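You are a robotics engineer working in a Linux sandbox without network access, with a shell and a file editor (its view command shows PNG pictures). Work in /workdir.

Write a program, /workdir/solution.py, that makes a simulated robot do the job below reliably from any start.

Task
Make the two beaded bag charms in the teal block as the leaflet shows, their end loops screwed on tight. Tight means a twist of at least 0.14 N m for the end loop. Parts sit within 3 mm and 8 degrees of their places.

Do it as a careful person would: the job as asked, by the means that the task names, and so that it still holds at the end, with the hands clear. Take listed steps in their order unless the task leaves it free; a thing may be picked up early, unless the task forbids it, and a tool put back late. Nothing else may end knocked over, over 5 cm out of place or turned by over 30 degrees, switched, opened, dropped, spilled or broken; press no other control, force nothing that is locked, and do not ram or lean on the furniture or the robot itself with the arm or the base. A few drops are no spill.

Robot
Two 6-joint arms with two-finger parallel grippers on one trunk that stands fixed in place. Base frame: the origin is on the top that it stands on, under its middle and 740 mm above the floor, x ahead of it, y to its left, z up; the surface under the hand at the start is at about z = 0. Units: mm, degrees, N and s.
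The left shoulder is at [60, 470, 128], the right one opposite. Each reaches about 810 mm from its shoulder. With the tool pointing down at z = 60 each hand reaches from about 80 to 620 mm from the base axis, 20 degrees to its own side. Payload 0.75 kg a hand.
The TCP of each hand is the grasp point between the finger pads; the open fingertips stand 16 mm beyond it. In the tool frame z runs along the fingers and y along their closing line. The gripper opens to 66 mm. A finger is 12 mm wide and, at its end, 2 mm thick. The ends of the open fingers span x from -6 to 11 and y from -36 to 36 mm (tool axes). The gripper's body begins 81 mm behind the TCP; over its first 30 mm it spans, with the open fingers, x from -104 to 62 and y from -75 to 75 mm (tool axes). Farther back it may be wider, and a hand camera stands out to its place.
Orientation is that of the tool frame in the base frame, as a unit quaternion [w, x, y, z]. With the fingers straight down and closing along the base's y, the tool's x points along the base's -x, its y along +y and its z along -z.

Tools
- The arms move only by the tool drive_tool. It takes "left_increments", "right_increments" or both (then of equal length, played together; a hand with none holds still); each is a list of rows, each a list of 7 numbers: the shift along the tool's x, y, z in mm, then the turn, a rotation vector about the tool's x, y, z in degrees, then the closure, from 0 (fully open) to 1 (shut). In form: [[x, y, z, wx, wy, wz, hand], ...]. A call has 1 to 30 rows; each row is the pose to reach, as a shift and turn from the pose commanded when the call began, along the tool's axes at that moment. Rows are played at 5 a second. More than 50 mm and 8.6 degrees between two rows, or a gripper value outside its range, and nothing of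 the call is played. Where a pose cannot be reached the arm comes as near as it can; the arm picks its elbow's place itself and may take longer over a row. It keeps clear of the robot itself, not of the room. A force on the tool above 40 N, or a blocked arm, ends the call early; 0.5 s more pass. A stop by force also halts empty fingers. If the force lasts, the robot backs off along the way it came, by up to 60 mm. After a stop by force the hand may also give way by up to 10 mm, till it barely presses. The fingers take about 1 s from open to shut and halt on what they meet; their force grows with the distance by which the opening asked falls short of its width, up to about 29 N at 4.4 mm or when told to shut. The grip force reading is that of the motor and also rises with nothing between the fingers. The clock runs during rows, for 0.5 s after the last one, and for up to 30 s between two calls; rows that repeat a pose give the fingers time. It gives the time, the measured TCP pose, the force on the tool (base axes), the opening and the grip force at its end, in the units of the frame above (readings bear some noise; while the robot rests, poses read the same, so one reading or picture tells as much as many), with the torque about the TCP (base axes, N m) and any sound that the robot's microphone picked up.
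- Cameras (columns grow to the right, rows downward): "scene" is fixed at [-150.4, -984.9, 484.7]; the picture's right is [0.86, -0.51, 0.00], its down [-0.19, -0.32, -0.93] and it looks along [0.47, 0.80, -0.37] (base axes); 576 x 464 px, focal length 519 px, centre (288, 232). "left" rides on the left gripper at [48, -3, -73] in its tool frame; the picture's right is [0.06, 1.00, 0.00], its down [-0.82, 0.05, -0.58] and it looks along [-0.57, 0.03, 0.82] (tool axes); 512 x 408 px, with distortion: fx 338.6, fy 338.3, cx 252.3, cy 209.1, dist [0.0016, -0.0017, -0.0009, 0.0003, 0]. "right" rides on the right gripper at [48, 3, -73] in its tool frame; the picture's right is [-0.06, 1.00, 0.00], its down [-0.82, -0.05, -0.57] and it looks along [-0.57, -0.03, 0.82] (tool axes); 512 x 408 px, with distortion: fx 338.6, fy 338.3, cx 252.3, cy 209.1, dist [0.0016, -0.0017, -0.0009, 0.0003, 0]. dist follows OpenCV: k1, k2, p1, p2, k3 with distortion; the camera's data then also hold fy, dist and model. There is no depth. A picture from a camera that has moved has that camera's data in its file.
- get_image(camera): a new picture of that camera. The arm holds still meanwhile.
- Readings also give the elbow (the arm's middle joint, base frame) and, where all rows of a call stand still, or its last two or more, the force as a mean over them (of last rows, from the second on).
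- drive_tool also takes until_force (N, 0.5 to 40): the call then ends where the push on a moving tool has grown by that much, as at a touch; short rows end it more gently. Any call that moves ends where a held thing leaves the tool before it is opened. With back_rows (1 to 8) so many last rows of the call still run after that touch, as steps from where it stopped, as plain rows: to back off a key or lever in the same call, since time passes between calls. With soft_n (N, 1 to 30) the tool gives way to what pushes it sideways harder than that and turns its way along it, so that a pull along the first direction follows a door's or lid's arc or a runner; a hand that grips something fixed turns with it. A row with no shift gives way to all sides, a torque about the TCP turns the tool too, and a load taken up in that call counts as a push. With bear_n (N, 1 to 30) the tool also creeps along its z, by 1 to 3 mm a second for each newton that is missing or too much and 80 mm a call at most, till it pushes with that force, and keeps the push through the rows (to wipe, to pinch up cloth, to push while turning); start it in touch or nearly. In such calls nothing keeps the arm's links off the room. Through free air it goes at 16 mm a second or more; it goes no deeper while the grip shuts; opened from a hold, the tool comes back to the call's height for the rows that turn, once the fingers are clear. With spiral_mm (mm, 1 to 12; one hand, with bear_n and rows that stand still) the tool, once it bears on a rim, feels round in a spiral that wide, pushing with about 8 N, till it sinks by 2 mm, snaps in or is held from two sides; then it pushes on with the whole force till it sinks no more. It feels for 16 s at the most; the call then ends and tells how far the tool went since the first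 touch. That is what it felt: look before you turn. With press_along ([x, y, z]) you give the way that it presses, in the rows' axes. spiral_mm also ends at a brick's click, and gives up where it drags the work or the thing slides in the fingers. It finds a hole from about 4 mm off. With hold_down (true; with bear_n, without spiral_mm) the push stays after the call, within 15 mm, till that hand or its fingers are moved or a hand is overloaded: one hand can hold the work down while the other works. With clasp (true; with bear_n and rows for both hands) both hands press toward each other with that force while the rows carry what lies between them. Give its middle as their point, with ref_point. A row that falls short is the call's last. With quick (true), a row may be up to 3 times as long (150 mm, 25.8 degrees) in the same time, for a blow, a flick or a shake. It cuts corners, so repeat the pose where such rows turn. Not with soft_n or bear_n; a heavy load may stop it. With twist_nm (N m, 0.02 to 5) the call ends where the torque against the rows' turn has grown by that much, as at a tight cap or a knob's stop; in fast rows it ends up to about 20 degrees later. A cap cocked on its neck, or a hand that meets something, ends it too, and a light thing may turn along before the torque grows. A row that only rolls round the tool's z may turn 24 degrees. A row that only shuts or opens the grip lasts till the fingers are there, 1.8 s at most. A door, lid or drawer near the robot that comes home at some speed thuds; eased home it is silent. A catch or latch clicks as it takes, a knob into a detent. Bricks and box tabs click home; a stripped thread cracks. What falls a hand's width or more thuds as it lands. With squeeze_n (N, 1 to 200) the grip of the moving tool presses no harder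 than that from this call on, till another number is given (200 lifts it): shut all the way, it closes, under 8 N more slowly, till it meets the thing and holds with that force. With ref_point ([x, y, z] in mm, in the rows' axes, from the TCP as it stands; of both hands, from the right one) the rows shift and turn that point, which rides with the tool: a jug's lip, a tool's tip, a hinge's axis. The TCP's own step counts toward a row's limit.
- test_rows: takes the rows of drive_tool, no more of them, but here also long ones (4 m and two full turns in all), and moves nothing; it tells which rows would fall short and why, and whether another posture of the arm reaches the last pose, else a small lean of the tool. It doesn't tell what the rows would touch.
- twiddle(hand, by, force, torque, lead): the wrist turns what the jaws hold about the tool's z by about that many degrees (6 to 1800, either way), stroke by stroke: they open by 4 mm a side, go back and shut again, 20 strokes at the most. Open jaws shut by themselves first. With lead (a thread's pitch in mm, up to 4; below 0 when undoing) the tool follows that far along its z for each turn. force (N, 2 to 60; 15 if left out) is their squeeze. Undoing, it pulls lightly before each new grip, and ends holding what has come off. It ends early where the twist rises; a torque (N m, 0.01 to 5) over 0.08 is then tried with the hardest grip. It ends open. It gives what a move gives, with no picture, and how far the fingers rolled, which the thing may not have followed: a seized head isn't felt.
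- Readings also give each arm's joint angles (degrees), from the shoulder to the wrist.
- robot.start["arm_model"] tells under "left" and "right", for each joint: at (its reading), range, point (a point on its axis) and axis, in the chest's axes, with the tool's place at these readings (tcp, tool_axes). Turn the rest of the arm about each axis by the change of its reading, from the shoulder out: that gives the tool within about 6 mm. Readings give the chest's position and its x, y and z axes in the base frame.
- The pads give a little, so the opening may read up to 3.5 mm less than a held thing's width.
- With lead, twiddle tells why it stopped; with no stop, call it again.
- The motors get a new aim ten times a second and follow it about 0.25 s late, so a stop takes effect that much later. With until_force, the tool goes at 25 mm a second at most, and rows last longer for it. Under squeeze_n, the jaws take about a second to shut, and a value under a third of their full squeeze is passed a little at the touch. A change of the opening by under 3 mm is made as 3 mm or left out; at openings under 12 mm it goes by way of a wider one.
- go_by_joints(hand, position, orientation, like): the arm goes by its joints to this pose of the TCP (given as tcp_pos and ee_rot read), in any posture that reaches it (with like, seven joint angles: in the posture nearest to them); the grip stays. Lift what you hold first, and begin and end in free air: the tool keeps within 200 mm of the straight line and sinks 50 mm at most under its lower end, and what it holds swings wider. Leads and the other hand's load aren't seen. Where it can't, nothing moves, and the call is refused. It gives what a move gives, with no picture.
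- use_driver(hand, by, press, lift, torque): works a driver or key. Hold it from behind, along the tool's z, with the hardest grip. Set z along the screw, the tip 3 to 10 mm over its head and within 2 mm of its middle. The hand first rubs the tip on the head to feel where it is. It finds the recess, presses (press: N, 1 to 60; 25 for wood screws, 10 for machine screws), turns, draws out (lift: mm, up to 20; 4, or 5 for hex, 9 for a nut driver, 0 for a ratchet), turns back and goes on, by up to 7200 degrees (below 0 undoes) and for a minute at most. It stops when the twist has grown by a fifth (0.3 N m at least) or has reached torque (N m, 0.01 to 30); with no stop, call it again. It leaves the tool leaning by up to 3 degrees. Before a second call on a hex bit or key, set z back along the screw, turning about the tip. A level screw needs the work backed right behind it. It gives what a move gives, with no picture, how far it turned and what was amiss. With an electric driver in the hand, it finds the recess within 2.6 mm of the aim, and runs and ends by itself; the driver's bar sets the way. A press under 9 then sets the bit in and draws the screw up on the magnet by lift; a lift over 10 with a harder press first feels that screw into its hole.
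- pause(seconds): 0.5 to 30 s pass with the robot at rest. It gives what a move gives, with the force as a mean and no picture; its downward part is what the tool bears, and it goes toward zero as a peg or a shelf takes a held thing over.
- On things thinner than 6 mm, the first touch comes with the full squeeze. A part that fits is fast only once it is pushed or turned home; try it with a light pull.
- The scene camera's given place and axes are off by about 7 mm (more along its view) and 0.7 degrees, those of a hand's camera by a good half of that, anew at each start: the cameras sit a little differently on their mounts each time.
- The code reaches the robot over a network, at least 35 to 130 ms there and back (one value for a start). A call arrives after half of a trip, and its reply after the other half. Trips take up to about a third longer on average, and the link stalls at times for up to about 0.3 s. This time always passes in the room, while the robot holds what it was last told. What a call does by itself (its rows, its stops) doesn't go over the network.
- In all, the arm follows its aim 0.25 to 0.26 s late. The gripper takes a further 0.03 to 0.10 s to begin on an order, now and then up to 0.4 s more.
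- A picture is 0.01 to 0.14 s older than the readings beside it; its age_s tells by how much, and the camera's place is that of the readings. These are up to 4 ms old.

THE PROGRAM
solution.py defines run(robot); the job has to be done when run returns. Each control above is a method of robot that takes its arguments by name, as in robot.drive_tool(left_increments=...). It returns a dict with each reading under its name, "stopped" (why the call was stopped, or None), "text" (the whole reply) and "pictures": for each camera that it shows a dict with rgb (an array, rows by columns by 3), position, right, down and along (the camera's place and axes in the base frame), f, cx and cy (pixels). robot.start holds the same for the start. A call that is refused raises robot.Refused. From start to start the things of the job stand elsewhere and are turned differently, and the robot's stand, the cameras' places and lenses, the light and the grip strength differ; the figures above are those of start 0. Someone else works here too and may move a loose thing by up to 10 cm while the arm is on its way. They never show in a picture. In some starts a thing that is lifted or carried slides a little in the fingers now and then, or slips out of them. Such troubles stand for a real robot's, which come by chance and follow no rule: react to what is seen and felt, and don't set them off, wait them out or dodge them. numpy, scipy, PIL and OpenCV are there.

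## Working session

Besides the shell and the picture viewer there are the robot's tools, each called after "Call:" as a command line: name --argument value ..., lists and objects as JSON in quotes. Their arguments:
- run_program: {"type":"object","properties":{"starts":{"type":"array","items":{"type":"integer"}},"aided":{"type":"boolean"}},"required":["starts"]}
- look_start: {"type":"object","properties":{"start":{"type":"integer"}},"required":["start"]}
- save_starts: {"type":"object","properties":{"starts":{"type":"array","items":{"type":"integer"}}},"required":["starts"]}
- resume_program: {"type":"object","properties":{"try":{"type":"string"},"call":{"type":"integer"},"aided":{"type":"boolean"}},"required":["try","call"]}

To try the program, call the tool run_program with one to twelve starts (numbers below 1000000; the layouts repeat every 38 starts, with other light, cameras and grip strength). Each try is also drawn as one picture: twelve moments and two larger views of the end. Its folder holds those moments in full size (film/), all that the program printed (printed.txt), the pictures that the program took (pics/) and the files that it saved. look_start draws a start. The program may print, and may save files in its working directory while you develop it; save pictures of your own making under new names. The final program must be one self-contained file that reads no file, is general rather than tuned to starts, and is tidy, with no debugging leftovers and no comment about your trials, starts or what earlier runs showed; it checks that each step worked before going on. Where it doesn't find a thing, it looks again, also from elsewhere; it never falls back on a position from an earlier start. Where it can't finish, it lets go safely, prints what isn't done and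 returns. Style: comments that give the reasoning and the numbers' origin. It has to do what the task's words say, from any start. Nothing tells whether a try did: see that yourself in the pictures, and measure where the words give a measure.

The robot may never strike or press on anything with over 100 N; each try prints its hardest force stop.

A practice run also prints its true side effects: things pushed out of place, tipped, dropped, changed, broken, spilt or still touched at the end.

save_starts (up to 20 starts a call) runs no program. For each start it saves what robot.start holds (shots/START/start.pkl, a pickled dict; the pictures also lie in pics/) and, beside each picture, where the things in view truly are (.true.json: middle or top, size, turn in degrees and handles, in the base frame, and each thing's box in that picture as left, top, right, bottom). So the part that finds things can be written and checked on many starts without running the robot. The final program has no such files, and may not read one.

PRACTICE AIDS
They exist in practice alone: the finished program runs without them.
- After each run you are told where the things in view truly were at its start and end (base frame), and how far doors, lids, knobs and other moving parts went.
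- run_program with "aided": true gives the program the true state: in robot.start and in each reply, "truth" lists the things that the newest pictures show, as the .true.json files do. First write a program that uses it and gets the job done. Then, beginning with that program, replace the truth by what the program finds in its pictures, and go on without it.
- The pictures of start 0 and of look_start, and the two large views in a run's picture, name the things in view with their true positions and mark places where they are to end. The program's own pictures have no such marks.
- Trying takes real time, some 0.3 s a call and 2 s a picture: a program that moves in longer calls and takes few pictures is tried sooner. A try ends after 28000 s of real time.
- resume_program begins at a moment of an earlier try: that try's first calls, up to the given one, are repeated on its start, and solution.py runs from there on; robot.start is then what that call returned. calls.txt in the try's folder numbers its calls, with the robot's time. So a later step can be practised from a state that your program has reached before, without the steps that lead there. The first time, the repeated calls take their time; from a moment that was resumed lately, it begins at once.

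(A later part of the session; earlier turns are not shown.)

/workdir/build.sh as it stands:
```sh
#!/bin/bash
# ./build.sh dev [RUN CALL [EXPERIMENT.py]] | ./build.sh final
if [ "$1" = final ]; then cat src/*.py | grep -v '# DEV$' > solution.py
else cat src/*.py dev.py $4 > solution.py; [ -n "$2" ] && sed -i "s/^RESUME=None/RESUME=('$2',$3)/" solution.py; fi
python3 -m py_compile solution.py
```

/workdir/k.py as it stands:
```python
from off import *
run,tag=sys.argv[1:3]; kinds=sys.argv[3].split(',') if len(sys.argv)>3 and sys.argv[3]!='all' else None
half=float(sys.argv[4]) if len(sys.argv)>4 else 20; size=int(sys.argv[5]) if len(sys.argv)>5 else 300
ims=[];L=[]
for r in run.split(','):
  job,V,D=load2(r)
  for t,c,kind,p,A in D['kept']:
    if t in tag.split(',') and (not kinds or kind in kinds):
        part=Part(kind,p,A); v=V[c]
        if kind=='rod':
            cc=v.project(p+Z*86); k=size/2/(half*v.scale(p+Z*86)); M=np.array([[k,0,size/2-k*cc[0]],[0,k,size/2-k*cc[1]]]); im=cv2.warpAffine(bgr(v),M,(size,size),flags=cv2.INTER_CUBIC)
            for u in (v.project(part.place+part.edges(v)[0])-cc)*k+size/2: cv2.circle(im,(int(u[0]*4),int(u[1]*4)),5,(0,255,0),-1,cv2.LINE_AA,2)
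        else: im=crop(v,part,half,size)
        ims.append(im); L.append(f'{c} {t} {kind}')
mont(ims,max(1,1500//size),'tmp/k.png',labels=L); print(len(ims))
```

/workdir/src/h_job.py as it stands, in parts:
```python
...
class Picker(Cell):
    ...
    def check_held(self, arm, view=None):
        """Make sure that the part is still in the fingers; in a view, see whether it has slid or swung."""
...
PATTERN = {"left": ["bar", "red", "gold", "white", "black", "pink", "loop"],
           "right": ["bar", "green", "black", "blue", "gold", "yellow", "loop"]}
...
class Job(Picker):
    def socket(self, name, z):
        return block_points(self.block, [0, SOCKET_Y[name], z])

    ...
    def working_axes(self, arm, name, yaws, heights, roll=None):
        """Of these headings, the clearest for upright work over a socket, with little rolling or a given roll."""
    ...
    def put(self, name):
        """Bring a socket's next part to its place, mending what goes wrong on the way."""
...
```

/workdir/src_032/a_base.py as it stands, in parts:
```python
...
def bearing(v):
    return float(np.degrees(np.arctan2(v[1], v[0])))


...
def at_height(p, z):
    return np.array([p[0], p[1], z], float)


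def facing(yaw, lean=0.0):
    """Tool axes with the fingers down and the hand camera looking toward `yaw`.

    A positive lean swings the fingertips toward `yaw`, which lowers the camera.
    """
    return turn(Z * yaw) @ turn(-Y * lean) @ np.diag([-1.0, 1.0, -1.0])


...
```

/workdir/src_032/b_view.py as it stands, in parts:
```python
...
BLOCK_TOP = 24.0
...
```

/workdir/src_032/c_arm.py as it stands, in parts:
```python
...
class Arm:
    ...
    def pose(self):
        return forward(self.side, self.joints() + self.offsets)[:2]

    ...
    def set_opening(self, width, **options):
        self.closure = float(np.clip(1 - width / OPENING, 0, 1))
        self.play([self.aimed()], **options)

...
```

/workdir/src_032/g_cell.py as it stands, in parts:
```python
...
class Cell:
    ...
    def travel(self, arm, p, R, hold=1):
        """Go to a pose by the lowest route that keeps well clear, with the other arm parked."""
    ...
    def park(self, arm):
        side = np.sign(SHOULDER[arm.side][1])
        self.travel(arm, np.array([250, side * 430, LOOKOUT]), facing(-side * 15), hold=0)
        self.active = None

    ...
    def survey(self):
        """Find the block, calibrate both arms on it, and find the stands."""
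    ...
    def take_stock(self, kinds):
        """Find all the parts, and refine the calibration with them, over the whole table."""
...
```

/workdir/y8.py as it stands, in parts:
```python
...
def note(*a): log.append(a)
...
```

```bash
cd /workdir; head -30 runs/034_start103/notes.txt | cut -c1-150; grep -c . runs/034_start103/notes.txt; grep "found\|PUT" runs/034_start103/notes.txt | cut -c1-100
```

```text
355 546 == PUT gold right
355 546 fetch gold right [ 164.4 -255.     4.5] 60 0 4.9 None
357 550 again gold [ 166.6 -251.1    4.5] [ 2.2  3.9 -0. ] 0 17 0.57 0.75
357 550 RELABEL gold yellow [ 165.6 -253.    10. ] 57
373 577 found gold [ 540.9 -336.1    4.5] 0 26 1
373 577 fetch gold right [ 540.9 -336.1    4.5] 75 0 5.2 None
376 582 again gold [ 539.4 -338.2    4.5] [-1.6 -2.  -0. ] 0 69 0.82 0.13
379 586 down gold [ 0.  -1.4  1.5]
380 587 gripped 19.1 33.3
381 587 taken gold [ 1.9 -0.  14.1] [-0.2 -0.  -0.1] [-0.3  0.5  6.3] 0.34
384 592 held gold [ 1.9 -0.  14.1] [ 0.3 -0.1 -0.1] [ 0.1 -0.7  0.6] 0.58 
384 592 rod [0.4 0.5 0. ] 8.3 0.8
388 596 over [-0.3 -1.3  3.2] [-0.1 -0.3  3.3]
389 598 entry (0, 0) [-0.6 -0.6 -6.5] [0.9, 0.6, 2.6]
390 599 bottom [-0.5 -0.9 -0.5]
393 602 placed gold [-0.6 -0.9  0. ] 47 [-71.] 0.11
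393 602 == PUT pink left
393 602 fetch pink left [416.7  31.5   7.5] 30 0 7.1 [293.2  51.8  19. ]
396 612 again pink [415.7  31.7   7.5] [-1.   0.2 -0. ] 0 64 0.81 0.09
399 615 down pink [0.4 0.  0.9]
400 616 gripped 20.9 33.3
401 616 taken pink [ 4.4 -0.1 10.8] [ 0.4 -0.1  0. ] [ 0.   0.3 -3.6] 0.91
406 622 held pink [ 4.4 -0.1 10.8] [ 0.1 -0.1 -0. ] [0.1 0.7 0.1] 0.88 
408 624 set down [-0.3 -0.3  0.5]
410 627 fetch pink right [289.2  49.2   7.5] 62 0 5.9 None
414 638 again pink [288.7  48.7   7.5] [-0.5 -0.5 -0. ] 0 65 0.88 0.13
417 641 down pink [ 0.1 -1.1 -0.5]
418 643 gripped 20.9 33.0
419 643 taken pink [ 2.1 -0.1  8.6] [-0.1 -0.1 -0.1] [-0.1  0.2 -0.5] 0.92
423 648 held pink [ 2.1 -0.1  8.6] [-0.  0.  0.] [-0.1  0.  -0.4] 0.92 
116
355 546 == PUT gold right
373 577 found gold [ 540.9 -336.1    4.5] 0 26 1
393 602 == PUT pink left
434 660 == PUT yellow right
455 685 == PUT loop left
588 910 == PUT loop right
```

View /workdir/runs/034_start103/film.png

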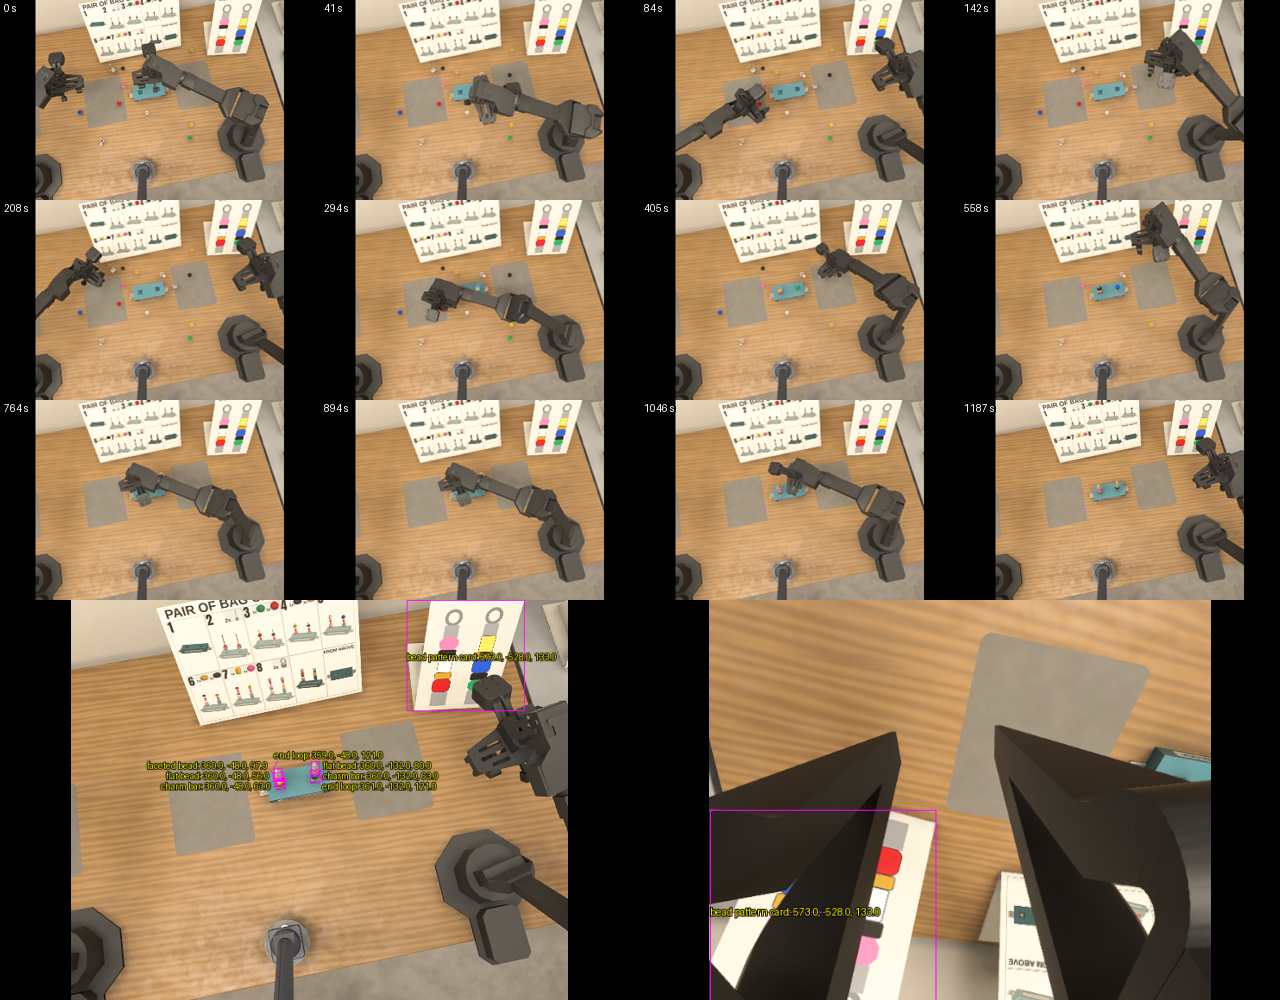

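```bash
cd /workdir; grep "twists\|TROUBLE\|touch\|started\|fetch" runs/034_start103/notes.txt | tail -32 | cut -c1-200; cat > x4.py <<'E'

# fault injection: bars dropped on the way
FAULTS={'left':'table','right':'block'}
def _drop(arm):
    arm.set_opening(45); arm.set_opening(0); note('FAULT dropped',arm.pose()[0])
_seat=Job.seat
def _seat2(self,arm,name):
    f=FAULTS.pop(name,None)
    if f=='table':
        p,R=arm.pose(); R=facing(bearing(-R[:,0]),25); self.travel(arm,at_height(p,130),R); _drop(arm)
    if f=='block':
        R=self.working_axes(arm,name,self.block[2]+np.arange(0,360,90),(40,100))
        self.travel(arm,self.socket(name,BLOCK_TOP+60)+np.array([8,-4,0]),R); _drop(arm)
    if f: self.check_held(arm)
    return _seat(self,arm,name)
Job.seat=_seat2
def experiment(job):
    job.survey(); job.take_stock(PATTERN["left"]+PATTERN["right"])
    for name in list(PATTERN)*2: job.put(name)
    job.park(job.active)
E
./build.sh dev "" "" x4.py && echo ok
```

```text
355 546 fetch gold right [ 164.4 -255.     4.5] 60 0 4.9 None
373 577 fetch gold right [ 540.9 -336.1    4.5] 75 0 5.2 None
393 602 fetch pink left [416.7  31.5   7.5] 30 0 7.1 [293.2  51.8  19. ]
410 627 fetch pink right [289.2  49.2   7.5] 62 0 5.9 None
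434 660 fetch yellow right [ 165.6 -253.    10. ] 87 0 5.1 None
455 685 fetch loop left [155.6 176.    8. ] -24 -40 9.8 [283.3  46.3  17.2]
474 712 fetch loop right [289.2  49.7   6. ] 86 0 6.0 None
479 725 fetch loop right [289.7  49.2   6. ] 109 0 4.6 None
497 745 touch (0, 0) [ 0.4 -0.3 -4.8] [4.9, 6.6, 11.6]
499 754 started -135 135 [ 3.2 -2.5 -5.7] [-1.3, -2.9, 3.6] 0.048699307737435055
515 784 twists 0.07/14.0 0.07/14.0 0.05/14.0 0.01/14.0 0.05/14.0 0.06/14.0 0.03/14.0 0.04/14.0 0.06/14.0
532 816 twists 0.06/14.0 0.06/14.0 0.01/14.0 0.05/14.0 0.05/14.0 0.02/14.0 0.03/14.0 0.07/14.0 0.03/14.0
551 849 twists 0.04/14.0 0.06/14.0 0.04/14.0 0.03/14.0 0.06/14.0 0.06/14.0 0.07/14.0 0.05/14.0 0.07/14.0
568 879 twists 0.05/14.0 0.03/14.0 0.03/14.0 0.04/14.0 0.01/14.0 0.03/14.0 0.03/14.0 0.07/14.0 0.07/14.0
584 906 twists 0.05/14.0 0.06/14.0 0.14/14.0 0.14/14.0 0.20/14.0 0.19/14.0 0.27/14.4 0.31/14.4
588 910 fetch loop right [ 427.9 -174.     8. ] 36 -20 18.8 [ 469.6 -181.4   19. ]
606 932 fetch loop right [ 467.8 -177.6    8. ] 127 50 23.0 [ 466.2 -186.1   13.6]
626 962 fetch loop right [ 465.9 -175.8    6. ] -325 0 4.8 None
643 985 touch (0, 0) [-0.6 -0.1 -5.5] [-2.3, -3.7, 5.7]
645 993 started -135 135 [ 2.  -4.  -6.2] [-2.6, -1.3, 5.7] 0.020967563230109135
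661 1024 twists 0.02/14.0 0.02/14.0 0.08/14.0 0.03/14.0 0.03/14.0 0.02/14.0 0.03/14.0 0.02/14.0 0.04/14.0
678 1055 twists 0.03/14.0 0.05/14.0 0.01/14.0 0.04/14.0 0.03/14.0 0.05/14.0 0.03/14.0 0.03/14.0 0.03/14.0
695 1086 twists 0.05/14.0 0.02/14.0 0.01/14.0 0.06/14.0 0.05/14.0 0.02/14.0 0.02/14.0 0.05/14.0 0.02/14.0
712 1116 twists 0.03/14.0 0.03/14.0 0.03/14.0 0.05/14.0 0.04/14.0 0.02/14.0 0.05/14.0 0.03/14.0 0.03/14.0
729 1147 twists 0.03/14.4 0.07/14.0 0.05/14.4 0.04/14.0 0.06/14.4 0.05/14.0 0.05/14.0 0.05/14.4 0.26/14.8
750 1179 twists 0.07/15.1 0.05/15.1 0.05/15.1 0.07/15.1 0.06/15.1 0.09/15.1 0.07/15.1 0.04/15.1 0.05/15.1 0.04/15.1 0.08/14.4 0.01/14.0 0.26/14.4
ok
```

Call:
run_program --starts '[0,2,3,5,7,8]' --aided true

```text
start 0: the program ran to its end; ended at 383 s after 284 calls; force stops 0; side effects: none; picture: runs/035_start0/film.png
truly, at the start (base frame, mm): charm bar middle [219.0, 107.0, 49.0], turned -88.0 degrees; round bead middle [173.0, -36.0, 9.0], turned -100.0 degrees; long bead middle [278.0, 166.0, 10.0], turned -123.0 degrees; flat bead middle [361.0, -310.0, 5.0], turned -46.0 degrees; faceted bead middle [369.0, -97.0, 8.0], turned -19.0 degrees; charm bar middle [392.0, -177.0, 49.0], turned -47.0 degrees; faceted bead middle [277.0, -346.0, 8.0], turned 76.0 degrees; flat bead middle [164.0, 125.0, 5.0], turned -96.0 degrees; round bead middle [223.0, 203.0, 9.0], turned -134.0 degrees; long bead middle [85.0, -139.0, 10.0], turned -104.0 degrees; end loop middle [340.0, -186.0, 8.0], turned -139.0 degrees; end loop middle [242.0, -265.0, 8.0], turned -22.0 degrees; leaflet middle [543.0, -41.0, 133.0], turned -95.0 degrees; bead pattern card middle [490.0, -496.0, 133.0], turned -66.0 degrees; round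 stone middle [270.0, 505.0, 8.0], turned -90.0 degrees
truly, at the end (base frame, mm): charm bar middle [260.0, -48.0, 63.0], turned 90.0 degrees; round bead middle [261.0, -48.0, 43.0], turned -113.0 degrees; long bead middle [278.0, 166.0, 10.0], turned -123.0 degrees; flat bead middle [361.0, -310.0, 5.0], turned -46.0 degrees; faceted bead middle [369.0, -97.0, 8.0], turned -19.0 degrees; charm bar middle [260.0, -117.0, 65.0], turned -90.0 degrees; faceted bead middle [260.0, -124.0, 45.0], turned 59.0 degrees; round bead middle [223.0, 203.0, 9.0], turned -134.0 degrees; flat bead middle [178.0, -278.0, 5.0], turned -102.0 degrees; long bead middle [85.0, -139.0, 10.0], turned -104.0 degrees; end loop middle [340.0, -186.0, 8.0], turned -139.0 degrees; end loop middle [242.0, -265.0, 8.0], turned -22.0 degrees; round stone middle [270.0, 505.0, 8.0], turned -90.0 degrees; bead pattern card middle [490.0, -496.0, 133.0], turned -66.0 degrees
done 284
troubles: ['71 128 TROUBLE the bar slipped out', '145 228 TROUBLE the bar slipped out', "228 312 TROUBLE the rod's tip is not to be seen"]

start 2: the program ran to its end; ended at 287 s after 140 calls; force stops 0; side effects: none; picture: runs/035_start2/film.png
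truly, at the start (base frame, mm): charm bar middle [380.0, 0.0, 49.0], turned -91.0 degrees; round bead middle [177.0, -35.0, 9.0], turned 167.0 degrees; flat bead middle [420.0, -83.0, 5.0], turned 148.0 degrees; long bead middle [438.0, 106.0, 10.0], turned 86.0 degrees; flat bead middle [215.0, -194.0, 5.0], turned 137.0 degrees; faceted bead middle [375.0, 131.0, 8.0], turned -124.0 degrees; charm bar middle [409.0, -148.0, 49.0], turned -119.0 degrees; faceted bead middle [208.0, -244.0, 8.0], turned -40.0 degrees; flat bead middle [439.0, 189.0, 5.0], turned -99.0 degrees; round bead middle [78.0, 91.0, 9.0], turned 174.0 degrees; flat bead middle [438.0, -36.0, 5.0], turned -82.0 degrees; long bead middle [227.0, -105.0, 10.0], turned 76.0 degrees; end loop middle [371.0, 210.0, 8.0], turned 119.0 degrees; end loop middle [157.0, -219.0, 8.0], turned 177.0 degrees; leaflet middle [600.0, 9.0, 133.0], turned -93.0 degrees; bead pattern card middle [577.0, -367.0, 133.0], turned -96.0 degrees
truly, at the end (base frame, mm): charm bar middle [319.0, 51.0, 10.0], turned 81.0 degrees; round bead middle [177.0, -35.0, 9.0], turned 167.0 degrees; flat bead middle [420.0, -83.0, 5.0], turned 148.0 degrees; long bead middle [438.0, 106.0, 10.0], turned 86.0 degrees; flat bead middle [215.0, -194.0, 5.0], turned 137.0 degrees; faceted bead middle [375.0, 131.0, 8.0], turned -124.0 degrees; charm bar middle [310.0, 2.0, 63.0], turned 180.0 degrees; faceted bead middle [208.0, -244.0, 8.0], turned -40.0 degrees; flat bead middle [439.0, 189.0, 5.0], turned -99.0 degrees; round bead middle [78.0, 91.0, 9.0], turned 174.0 degrees; flat bead middle [438.0, -36.0, 5.0], turned -82.0 degrees; long bead middle [227.0, -105.0, 10.0], turned 76.0 degrees; end loop middle [371.0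, 210.0, 8.0], turned 119.0 degrees; end loop middle [157.0, -219.0, 8.0], turned 177.0 degrees; leaflet middle [600.0, 9.0, 133.0], turned -93.0 degrees; oval stone middle [255.0, 560.0, 8.0], turned -65.0 degrees
FAILED GiveUp('there is no way to move the bar')
troubles: ['74 132 TROUBLE the bar slipped out', '126 271 TROUBLE there is no way to move the bar', '128 274 TROUBLE there is no way to move the bar', '130 276 TROUBLE there is no way to move the bar', '132 278 TROUBLE there is no way to move the bar', '134 280 TROUBLE there is no way to move the bar', '136 283 TROUBLE there is no way to move the bar', '138 285 TROUBLE there is no way to move the bar', '140 287 TROUBLE there is no way to move the bar']

start 3: the program ran to its end; ended at 467 s after 346 calls; force stops 0; side effects: ch bead10 is still touched; picture: runs/035_start3/film.png
truly, at the start (base frame, mm): charm bar middle [188.0, -48.0, 49.0], turned -125.0 degrees; round bead middle [167.0, 34.0, 9.0], turned 58.0 degrees; flat bead middle [135.0, -253.0, 5.0], turned 118.0 degrees; long bead middle [260.0, 151.0, 10.0], turned 176.0 degrees; flat bead middle [189.0, -317.0, 5.0], turned 130.0 degrees; faceted bead middle [381.0, 255.0, 8.0], turned 159.0 degrees; charm bar middle [406.0, -196.0, 49.0], turned -46.0 degrees; faceted bead middle [302.0, -294.0, 8.0], turned -165.0 degrees; flat bead middle [167.0, 215.0, 5.0], turned -94.0 degrees; round bead middle [271.0, 81.0, 9.0], turned 125.0 degrees; flat bead middle [246.0, -405.0, 5.0], turned -48.0 degrees; long bead middle [219.0, -211.0, 10.0], turned 55.0 degrees; end loop middle [386.0, 127.0, 8.0], turned -143.0 degrees; end loop middle [168.0, -201.0, 8.0], turned 85.0 degrees; leaflet middle [556.0, -93.0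, 133.0], turned -90.0 degrees
truly, at the end (base frame, mm): charm bar middle [260.0, -48.0, 63.0], turned 90.0 degrees; round bead middle [260.0, -49.0, 43.0], turned 12.0 degrees; flat bead middle [135.0, -253.0, 5.0], turned 118.0 degrees; long bead middle [260.0, 151.0, 10.0], turned 176.0 degrees; flat bead middle [189.0, -317.0, 5.0], turned 130.0 degrees; faceted bead middle [381.0, 255.0, 8.0], turned 159.0 degrees; charm bar middle [228.0, -127.0, 50.0], turned -82.0 degrees; faceted bead middle [261.0, -133.0, 193.0], turned 130.0 degrees; flat bead middle [167.0, 215.0, 5.0], turned -94.0 degrees; round bead middle [271.0, 81.0, 9.0], turned 125.0 degrees; flat bead middle [246.0, -405.0, 5.0], turned -48.0 degrees; long bead middle [219.0, -211.0, 10.0], turned 55.0 degrees; end loop middle [386.0, 127.0, 8.0], turned -143.0 degrees; end loop middle [168.0, -201.0, 8.0], turned 85.0 degrees; round stone middle [270.0, 505.0, 8.0], turned -90.0 degrees; leaflet middle [556.0, -93.0, 133.0], turned -90.0 degrees
FAILED GiveUp("the rod's tip is not to be seen")
troubles: ['59 114 TROUBLE the bar slipped out', '131 220 TROUBLE the bar slipped out', '181 276 TROUBLE the green is not in its place', '197 298 TROUBLE the green is not in the fingers as it should be', "236 348 TROUBLE the rod's tip is not to be seen", "258 371 TROUBLE the rod's tip is not to be seen", "280 395 TROUBLE the rod's tip is not to be seen", "302 419 TROUBLE the rod's tip is not to be seen", "324 444 TROUBLE the rod's tip is not to be seen", "346 467 TROUBLE the rod's tip is not to be seen"]

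start 5: the program ran to its end; ended at 337 s after 232 calls; force stops 0; side effects: none; picture: runs/035_start5/film.png
truly, at the start (base frame, mm): charm bar middle [480.0, 148.0, 49.0], turned -124.0 degrees; round bead middle [237.0, 51.0, 9.0], turned -51.0 degrees; flat bead middle [452.0, -332.0, 5.0], turned -150.0 degrees; long bead middle [171.0, -16.0, 10.0], turned 167.0 degrees; flat bead middle [212.0, -112.0, 5.0], turned 15.0 degrees; faceted bead middle [545.0, 321.0, 8.0], turned 80.0 degrees; charm bar middle [303.0, -188.0, 49.0], turned -85.0 degrees; faceted bead middle [407.0, -165.0, 8.0], turned 122.0 degrees; flat bead middle [286.0, 15.0, 5.0], turned -118.0 degrees; round bead middle [337.0, 158.0, 9.0], turned 74.0 degrees; flat bead middle [234.0, -261.0, 5.0], turned 91.0 degrees; long bead middle [274.0, -244.0, 10.0], turned -12.0 degrees; end loop middle [142.0, 47.0, 8.0], turned 1.0 degrees; end loop middle [119.0, -226.0, 8.0], turned 39.0 degrees; leaflet middle [645.0, 11.0, 133.0], turned -92.0 degrees; bead pattern card middle [664.0, -325.0, 133.0], turned -90.0 degrees
truly, at the end (base frame, mm): charm bar middle [360.0, 52.0, 63.0], turned -90.0 degrees; round bead middle [360.0, 52.0, 43.0], turned -41.0 degrees; flat bead middle [452.0, -332.0, 5.0], turned -150.0 degrees; long bead middle [171.0, -16.0, 10.0], turned 167.0 degrees; flat bead middle [212.0, -112.0, 5.0], turned 15.0 degrees; faceted bead middle [545.0, 321.0, 8.0], turned 80.0 degrees; charm bar middle [360.0, -32.0, 63.0], turned -90.0 degrees; faceted bead middle [360.0, -32.0, 42.0], turned 129.0 degrees; flat bead middle [286.0, 15.0, 5.0], turned -118.0 degrees; round bead middle [337.0, 158.0, 9.0], turned 74.0 degrees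; flat bead middle [234.0, -261.0, 5.0], turned 91.0 degrees; long bead middle [274.0, -244.0, 10.0], turned -12.0 degrees; end loop middle [142.0, 47.0, 8.0], turned 1.0 degrees; end loop middle [119.0, -226.0, 8.0], turned 39.0 degrees; round stone middle [370.0, 605.0, 8.0], turned -90.0 degrees
done 232
troubles: ['56 104 TROUBLE the bar slipped out', '157 244 TROUBLE the bar slipped out']

start 7: the program ran to its end; ended at 515 s after 188 calls; force stops 0; side effects: none; picture: runs/035_start7/film.png
truly, at the start (base frame, mm): charm bar middle [288.0, 94.0, 49.0], turned -74.0 degrees; round bead middle [152.0, 381.0, 9.0], turned 35.0 degrees; flat bead middle [278.0, -146.0, 5.0], turned 158.0 degrees; faceted bead middle [108.0, 23.0, 8.0], turned 143.0 degrees; charm bar middle [147.0, -57.0, 49.0], turned -57.0 degrees; faceted bead middle [46.0, -188.0, 8.0], turned 146.0 degrees; flat bead middle [229.0, 251.0, 5.0], turned -106.0 degrees; round bead middle [128.0, 329.0, 9.0], turned 21.0 degrees; flat bead middle [130.0, -198.0, 5.0], turned 52.0 degrees; long bead middle [177.0, -275.0, 10.0], turned -17.0 degrees; end loop middle [278.0, 161.0, 8.0], turned 161.0 degrees; end loop middle [162.0, -140.0, 8.0], turned -76.0 degrees; bead pattern card middle [400.0, -347.0, 133.0], turned -57.0 degrees; sign post middle [253.0, -683.0, 103.0], turned 90.0 degrees; sign post middle [205.0, -715.0, 103.0], turned 90.0 degrees; display plan card middle [479.0, -780.0, 133.0], turned -90.0 degrees
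truly, at the end (base frame, mm): charm bar middle [249.0, 159.0, 10.0], turned 123.0 degrees; round bead middle [152.0, 381.0, 9.0], turned 35.0 degrees; flat bead middle [312.0, -19.0, 5.0], turned 133.0 degrees; flat bead middle [278.0, -146.0, 5.0], turned 158.0 degrees; faceted bead middle [108.0, 23.0, 8.0], turned 143.0 degrees; charm bar middle [147.0, -57.0, 49.0], turned -57.0 degrees; faceted bead middle [46.0, -188.0, 8.0], turned 146.0 degrees; flat bead middle [229.0, 251.0, 5.0], turned -106.0 degrees; round bead middle [128.0, 329.0, 9.0], turned 21.0 degrees; flat bead middle [130.0, -198.0, 5.0], turned 52.0 degrees; long bead middle [177.0, -275.0, 10.0], turned -17.0 degrees; end loop middle [278.0, 161.0, 8.0], turned 161.0 degrees; end loop middle [162.0, -140.0, 8.0], turned -76.0 degrees; bead pattern card middle [400.0, -347.0, 133.0], turned -57.0 degrees; sign post middle [253.0, -683.0, 103.0], turned 90.0 degrees; sign post middle [205.0, -715.0, 103.0], turned 90.0 degrees
FAILED Refused('row 15 steps farther than a row can; nothing moved')
troubles: ['57 113 TROUBLE the bar slipped out', '117 316 TROUBLE the bar is not in the fingers as it should be', '127 336 TROUBLE the bar is not in the fingers as it should be', '135 347 TROUBLE the bar is not in the fingers as it should be']

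start 8: the program ran to its end; ended at 317 s after 215 calls; force stops 0; side effects: none; picture: runs/035_start8/film.png
truly, at the start (base frame, mm): charm bar middle [442.0, 17.0, 49.0], turned -78.0 degrees; round bead middle [468.0, 60.0, 9.0], turned -104.0 degrees; flat bead middle [391.0, -302.0, 5.0], turned 161.0 degrees; long bead middle [159.0, 153.0, 10.0], turned -2.0 degrees; flat bead middle [164.0, -183.0, 5.0], turned 5.0 degrees; faceted bead middle [439.0, -40.0, 8.0], turned 45.0 degrees; charm bar middle [420.0, -184.0, 49.0], turned -114.0 degrees; faceted bead middle [242.0, -146.0, 8.0], turned 66.0 degrees; flat bead middle [253.0, 63.0, 5.0], turned 151.0 degrees; round bead middle [380.0, 54.0, 9.0], turned -130.0 degrees; flat bead middle [251.0, -260.0, 5.0], turned -100.0 degrees; end loop middle [298.0, 138.0, 8.0], turned -16.0 degrees; end loop middle [372.0, -203.0, 8.0], turned 132.0 degrees; leaflet middle [607.0, -29.0, 133.0], turned -92.0 degrees; bead pattern card middle [564.0, -445.0, 133.0], turned -74.0 degrees
truly, at the end (base frame, mm): charm bar middle [310.0, 2.0, 63.0], turned 90.0 degrees; round bead middle [310.0, 2.0, 43.0], turned -74.0 degrees; flat bead middle [391.0, -302.0, 5.0], turned 161.0 degrees; long bead middle [159.0, 153.0, 10.0], turned -2.0 degrees; flat bead middle [164.0, -183.0, 5.0], turned 5.0 degrees; faceted bead middle [439.0, -40.0, 8.0], turned 45.0 degrees; charm bar middle [310.0, -82.0, 63.0], turned 0.0 degrees; faceted bead middle [310.0, -81.0, 42.0], turned 45.0 degrees; flat bead middle [253.0, 63.0, 5.0], turned 151.0 degrees; round bead middle [380.0, 54.0, 9.0], turned -130.0 degrees; flat bead middle [251.0, -260.0, 5.0], turned -100.0 degrees; long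 bead middle [451.0, -278.0, 10.0], turned 109.0 degrees; end loop middle [298.0, 138.0, 8.0], turned -16.0 degrees; end loop middle [372.0, -203.0, 8.0], turned 132.0 degrees; round stone middle [320.0, 555.0, 8.0], turned -90.0 degrees; bead pattern card middle [564.0, -445.0, 133.0], turned -74.0 degrees
done 215
troubles: ['74 128 TROUBLE the bar slipped out', '150 233 TROUBLE the bar slipped out']
```

```bash
cd /workdir; for s in 0 3; do echo == $s; grep -v "calibration\| rod \|over\|gripped\|down" runs/035_start$s/notes.txt | awk '$1>50' | grep -v "^[0-9]* [0-9]* found \(red\|loop\|blue\|green\|black\|gold\|pink\|white\|yellow\)" | head -42 | cut -c1-140; done
```

```text
== 0
52 99 taken bar [ 4.7 -0.  16.7] [ 0.3 -0.  -0.1] [-0.2  0.1 -0.5] 0.79
55 102 held bar [ 4.7 -0.  16.7] [-0.  0. -0.] [-0.1 -0.1  0.1] 0.74 
59 108 fetch bar right [363.9  -0.4  10. ] 33 0 6.0 None
62 118 again bar [364.6   0.2  10. ] [ 0.8  0.6 -0. ] 0 79 0.83 0.17
67 123 taken bar [ 2.9  0.  17.6] [-0.6  0.  -0.1] [ 0.1 -0.3  0.6] 0.76
71 128 FAULT dropped [366.3   2.4 130.3]
71 128 TROUBLE the bar slipped out
77 136 found bar [344.2 -13.2  10. ] 90 98 2
77 136 fetch bar right [344.2 -13.2  10. ] 52 0 5.3 [368.1  -2.   23. ]
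79 141 again bar [344.9 -12.8  10. ] [0.6 0.4 0. ] 90 72 0.57 0.07
84 146 taken bar [ 1.6 -0.7 11.2] [-0.3 -0.7  0.1] [0.  1.8 1.2] 0.44
89 152 held bar [ 1.6 -0.7 11.2] [0.4 0.1 0.7] [-0.3  4.2 -0.1] 0.64 
93 157 fetch bar right [366.8  -2.3  10.7] 146 -40 13.6 [209.5  44.8  21.2]
98 166 again bar [364.1   0.4  10.6] [-2.6  2.7 -0.1] 90 100 0.81 0.12
104 171 taken bar [ 4.4  0.  11.6] [-0.1  0.   0.2] [ 0.4  0.1 -0.4] 0.8
107 178 held bar [ 4.4  0.  11.6] [ 0.4  0.1 -0. ] [-0.1 -0.3  0.1] 0.88 
111 184 fetch bar right [213.   49.3  10. ] 403 0 5.1 None
115 189 again bar [212.2  48.2  10. ] [-0.7 -1.2 -0. ] 0 64 0.76 0.17
120 194 taken bar [ 3.   0.  18.1] [-0.5  0.  -0.1] [-0.  -0.3  0.3] 0.83
123 198 held bar [ 3.   0.  18.1] [ 0.1 -0.  -0. ] [ 0.   0.3 -0.2] 0.9 
123 198 block fit 0.8372093023255814 0.9411764705882353
123 198 mouth [ 0.1  0.4 -0.5] [-0.4  0.4 -0.2]
125 201 corner [ 0.3  0.2 -2.8]
126 202 swept [-0.1 -0.2 -3.9]
129 207 seated [ 0.3 -0.1  0.4]
132 210 placed bar [ 0. -0.  0.] 75 [] 0.16
132 210 == PUT bar right
132 210 fetch bar right [ 395.4 -178.8   10. ] 130 0 12.2 None
134 215 again bar [ 396.1 -179.7   10. ] [ 0.6 -0.9 -0. ] 0 89 0.86 0.21
139 220 taken bar [ 3.4  0.  17.4] [-0.3  0.  -0.1] [ 0.1 -0.1  0.3] 0.95
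145 228 FAULT dropped [ 271.4 -137.9   84.8]
145 228 TROUBLE the bar slipped out
149 234 placed bar [ 7.4 -6.3  0. ] 71 [] 0.2
152 236 placed bar [ 7.4 -6.3  0. ] 66 [] 0.2
152 236 == PUT red left
152 236 fetch red right [177.5 -36.7   9. ] 150 0 5.1 None
155 239 again red [178.3 -35.9   9. ] [ 0.8  0.7 -0. ] 0 71 0.94 0.09
160 244 taken red [ 3.4  0.1 11.7] [-0.   0.1  0. ] [-0.2  0.4 -9.3] 0.88
164 248 held red [ 3.4  0.1 11.7] [ 0.1 -0.  -0. ] [ 0.1  0.1 -0.1] 1.0 
171 255 entry (0, 0) [-0.1  0.1 -5.3] [1.6, 2.0, 2.6]
172 257 bottom [-0.2 -0.2  1.8]
175 260 placed red [ 1.1 -0.1  0. ] 44 [] 0.11
== 3
55 107 taken bar [ 4.9  0.1 17.2] [-0.2  0.1 -0.3] [-0.1 -0.   0.2] 0.85
59 114 FAULT dropped [190.5 -49.1 130.4]
59 114 TROUBLE the bar slipped out
65 124 found bar [170.4 -36.3  10. ] 90 83 2
65 124 fetch bar right [170.4 -36.3  10. ] 144 0 5.2 [365.4 -46.4  23. ]
67 128 again bar [170.3 -33.9  10. ] [-0.2  2.4 -0. ] 90 96 0.7 0.18
72 133 taken bar [ 3.1  0.2 12.9] [-0.8  0.2  0. ] [-0.3 -0.1  0. ] 0.73
77 139 held bar [ 3.1  0.2 12.9] [-0.  -0.2  0. ] [-0.1 -0.1  0.2] 0.57 
81 144 fetch bar left [364. -50.  11.] 84 -40 12.8 [364.9 -42.4  21.2]
84 154 again bar [363.3 -53.1  10.9] [-0.7 -3.1 -0.1] 90 121 0.78 0.17
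89 158 taken bar [ 3.8 -0.1 13.9] [ 0.3 -0.1  0.5] [-0.6  0.6  0.1] 0.56
95 168 held bar [ 3.8 -0.1 13.9] [ 0.1  0.3 -0. ] [-0.3 -1.2 -0.7] 0.78 
99 174 fetch bar right [366.7 -50.5  10. ] 91 0 6.1 None
102 184 again bar [367.1 -49.2   9.9] [ 0.5  1.2 -0.1] 0 88 0.77 0.16
107 189 taken bar [ 3.8 -0.  17. ] [-0.8 -0.   0. ] [ 0.   0.3 -0. ] 0.91
110 193 held bar [ 3.8 -0.  17. ] [ 0.1 -0.   0. ] [0.  0.3 0.4] 0.93 
110 193 block fit 0.6964285714285714 0.9069767441860465
110 193 mouth [ 0.1  0.6 -0.1] [-0.5 -0.1 -0.2]
112 196 corner [-0.  -0.1 -2.9]
113 198 swept [-1.  -0.2 -3.7]
115 201 seated [-0.6 -0.2  0. ]
118 204 placed bar [ 0.7 -0.   0. ] 89 [] 0.19
118 204 == PUT bar right
118 204 fetch bar right [ 405.8 -196.3   10. ] 140 0 5.3 None
120 207 again bar [ 406.6 -195.7    9.9] [ 0.8  0.6 -0.1] 0 84 0.83 0.19
125 212 taken bar [ 3.2  0.  15.7] [-0.2  0.   0.1] [-0.1 -0.2  0.4] 0.95
131 220 FAULT dropped [ 269.7 -136.5   83.5]
131 220 TROUBLE the bar slipped out
135 225 placed bar [ 9.1 -6.   0. ] 54 [] 0.18
138 228 placed bar [ 9.5 -6.6  0. ] 57 [] 0.18
138 228 == PUT red left
138 228 fetch red right [167.8  33.6   9. ] 90 0 4.6 None
141 231 again red [167.6  34.3   9. ] [-0.2  0.7  0. ] 0 77 0.96 0.11
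146 236 taken red [4.3 0.1 9.7] [ 0.1  0.1 -0.3] [-0.   2.1  3.9] 0.71
150 241 held red [4.3 0.1 9.7] [-0.2 -0.1  0. ] [-0.  -0.6 -0.2] 0.88 
157 248 entry (0, 0) [ 0.4  0.1 -6.3] [0.8, 0.8, 2.7]
158 250 bottom [-0.1 -0.   1. ]
161 253 placed red [ 0.5 -0.6  0. ] 40 [] 0.08
161 253 == PUT green right
161 253 fetch green right [ 302.3 -293.7    7.5] 30 0 4.6 None
164 257 again green [ 303.1 -293.8    7.5] [ 0.8 -0.1 -0. ] 0 67 0.84 0.17
169 262 taken green [ 3.  -0.   9.4] [ 0.5 -0.   0. ] [-0.1  1.4 -3.8] 0.78
```

```bash
cd /workdir; for s in 7 2; do echo == $s; grep -v "calibration\| rod \|over\|down" runs/035_start$s/notes.txt | awk '$1>50' | grep -v "^[0-9]* [0-9]* found \(red\|loop\|blue\|green\|black\|gold\|pink\|white\|yellow\)" | head -52 | cut -c1-150; done; python3 k.py 035_start7,035_start2,035_start0,035_start3 hover,placed bar 70 300
```

```text
== 7
52 107 gripped 19.0 33.1
53 107 taken bar [ 4.3  0.  17.4] [-0.5  0.  -0.2] [ 0.2 -0.  -0.5] 0.86
57 113 FAULT dropped [288.5  93.1 130.5]
57 113 TROUBLE the bar slipped out
101 261 found bar [239.4 114.   34. ] 90 18 2
101 261 fetch bar left [239.4 114.   34. ] -88 -40 7.4 [132.6 201.8  21.2]
103 275 again bar [244.3 115.7  33.9] [ 5.   1.7 -0.1] 90 27 0.32 0.34
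111 289 found bar [235.8 135.7  34. ] 90 20 3
111 289 fetch bar left [235.8 135.7  34. ] -84 -40 7.8 [132.6 201.8  21.2]
113 311 again bar [243.5 136.9  33.9] [ 7.7  1.2 -0.1] 90 49 0.35 0.33
117 316 gripped 0.0 26.1
117 316 TROUBLE the bar is not in the fingers as it should be
119 320 fetch bar right [243.5 136.9  33.9] -89 -40 10.5 [163.9 242.4  21.1]
123 331 again bar [239.5 138.4  36.3] [-4.   1.5  2.3] 90 61 0.22 0.25
127 336 gripped 0.0 25.9
127 336 TROUBLE the bar is not in the fingers as it should be
129 339 fetch bar right [239.5 138.4  36.3] -86 -40 16.7 [163.9 242.4  21.1]
131 342 again bar [237.9 138.   36.5] [-1.6 -0.4  0.2] 90 59 0.29 0.24
135 347 gripped 0.0 25.7
135 347 TROUBLE the bar is not in the fingers as it should be
176 490 found bar [-75.7 561.3  10. ] 90 20 1
176 490 fetch bar left [-75.7 561.3  10. ] 68 50 17.6 [150.7 203.2  17.6]
179 497 again bar [-75.7 561.3  10. ] [0. 0. 0.] 90 -3 0.0 0.21
187 515 Traceback (most recent call last):
  File "solution.py", line 2006, in run
    try: globals().get("experiment",Job.make_charms)(job); print('done',CALLS[0])
         ~~~~~~~~~~~~~~~~~~~~~~~~~~~~~~~~~~~~~~~~~~~^^^^^
  File "solution.py", line 2028, in experiment
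    for name in list(PATTERN)*2: job.put(name)
                                 ~~~~~~~^^^^^^
  File "solution.py", line 1990, in _put2
    STATES[CALLS[0]]=state(self); note('== PUT',self.next_part(name).kind,name); _put(self,name)
                                                                                 ~~~~^^^^^^^^^^^
  File "solution.py", line 1916, in put
    arm = self.fetch(goal.kind, count, self.arms_at(name), goal.place)
  File "solution.py", line 1581, in fetch
    part = max(self.stock(kind, count), key=lambda part: part.place[1] * (goal[1] - self.block[1]))
               ~~~~~~~~~~^^^^^^^^^^^^^
  File "solution.py", line 1572, in stock
    self.search(wanted, near, radius, True)
    ~~~~~~~~~~~^^^^^^^^^^^^^^^^^^^^^^^^^^^^
  File "solution.py", line 1285, in search
    plan.add(next(scan))
             ~~~~^^^^^^
  File "solution.py", line 1181, in scan
    yield self.look_from(arm, p, R)
          ~~~~~~~~~~~~~~^^^^^^^^^^^
  File "solution.py", line 1154, in look_from
    self.travel(arm, p, R, hold=2)
    ~~~~~~~~~~~^^^^^^^^^^^^^^^^^^^
  File "solution.py", line 1146, in travel
    arm.glide(q - arm.offsets, hold=hold if q is goal else 0)
== 2
51 105 gripped 18.9 33.2
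52 105 taken bar [ 3.7 -0.1 13.2] [-0.9 -0.1  0.1] [-0.1  1.1  0.1] 0.69
57 110 held bar [ 3.7 -0.1 13.2] [-0.7  0.1  0. ] [-0.4 -1.9 -0.4] 0.78 
61 116 fetch bar left [214.8  74.3  10. ] 292 0 5.2 None
65 122 again bar [214.1  74.    9.9] [-0.7 -0.3 -0.1] 0 76 0.69 0.13
69 126 gripped 19.1 33.3
70 126 taken bar [ 3.4 -0.  17.1] [-0.3 -0.   0.1] [ 0.  -0.  -0.9] 0.95
74 132 FAULT dropped [213.2  70.8 130.7]
74 132 TROUBLE the bar slipped out
106 240 found bar [ 490.7 -252.7   10. ] 90 21 3
106 240 fetch bar right [ 412.  -147.3   10. ] 60 0 5.8 None
110 252 again bar [ 411.9 -148.1   10. ] [-0.  -0.8  0. ] 0 80 0.78 0.18
114 257 gripped 18.9 32.9
115 257 taken bar [ 0.8 -0.1 16.2] [-1.5 -0.1 -0. ] [ 0.2 -0.   0.4] 0.93
118 261 held bar [ 0.8 -0.1 16.2] [-0.  0. -0.] [-0.  -0.4 -0.2] 0.85 
118 261 block fit 0.810126582278481 0.927536231884058
118 261 mouth [-0.3 -0.5 -0.5] [-0.6  0.4 -0.1]
120 264 corner [ 1.5  0.5 -6.7]
121 266 swept [ 0.2 -0.6 -5.5]
123 268 seated [ 0.5 -0.2 -0.4]
126 271 placed bar [-0.9 -1.6  0. ] 73 [] 0.16
126 271 == PUT bar right
126 271 TROUBLE there is no way to move the bar
128 274 TROUBLE there is no way to move the bar
130 276 TROUBLE there is no way to move the bar
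132 278 TROUBLE there is no way to move the bar
134 280 TROUBLE there is no way to move the bar
136 283 TROUBLE there is no way to move the bar
138 285 TROUBLE there is no way to move the bar
140 287 TROUBLE there is no way to move the bar
140 287 Traceback (most recent call last):
  File "solution.py", line 2006, in run
    try: globals().get("experiment",Job.make_charms)(job); print('done',CALLS[0])
         ~~~~~~~~~~~~~~~~~~~~~~~~~~~~~~~~~~~~~~~~~~~^^^^^
  File "solution.py", line 2028, in experiment
    for name in list(PATTERN)*2: job.put(name)
                                 ~~~~~~~^^^^^^
  File "solution.py", line 1990, in _put2
    STATES[CALLS[0]]=state(self); note('== PUT',self.next_part(name).kind,name); _put(self,name)
                                                                                 ~~~~^^^^^^^^^^^
  File "solution.py", line 1926, in put
    raise GiveUp(str(trouble))
<run_path>.GiveUp: there is no way to move the bar
27
```

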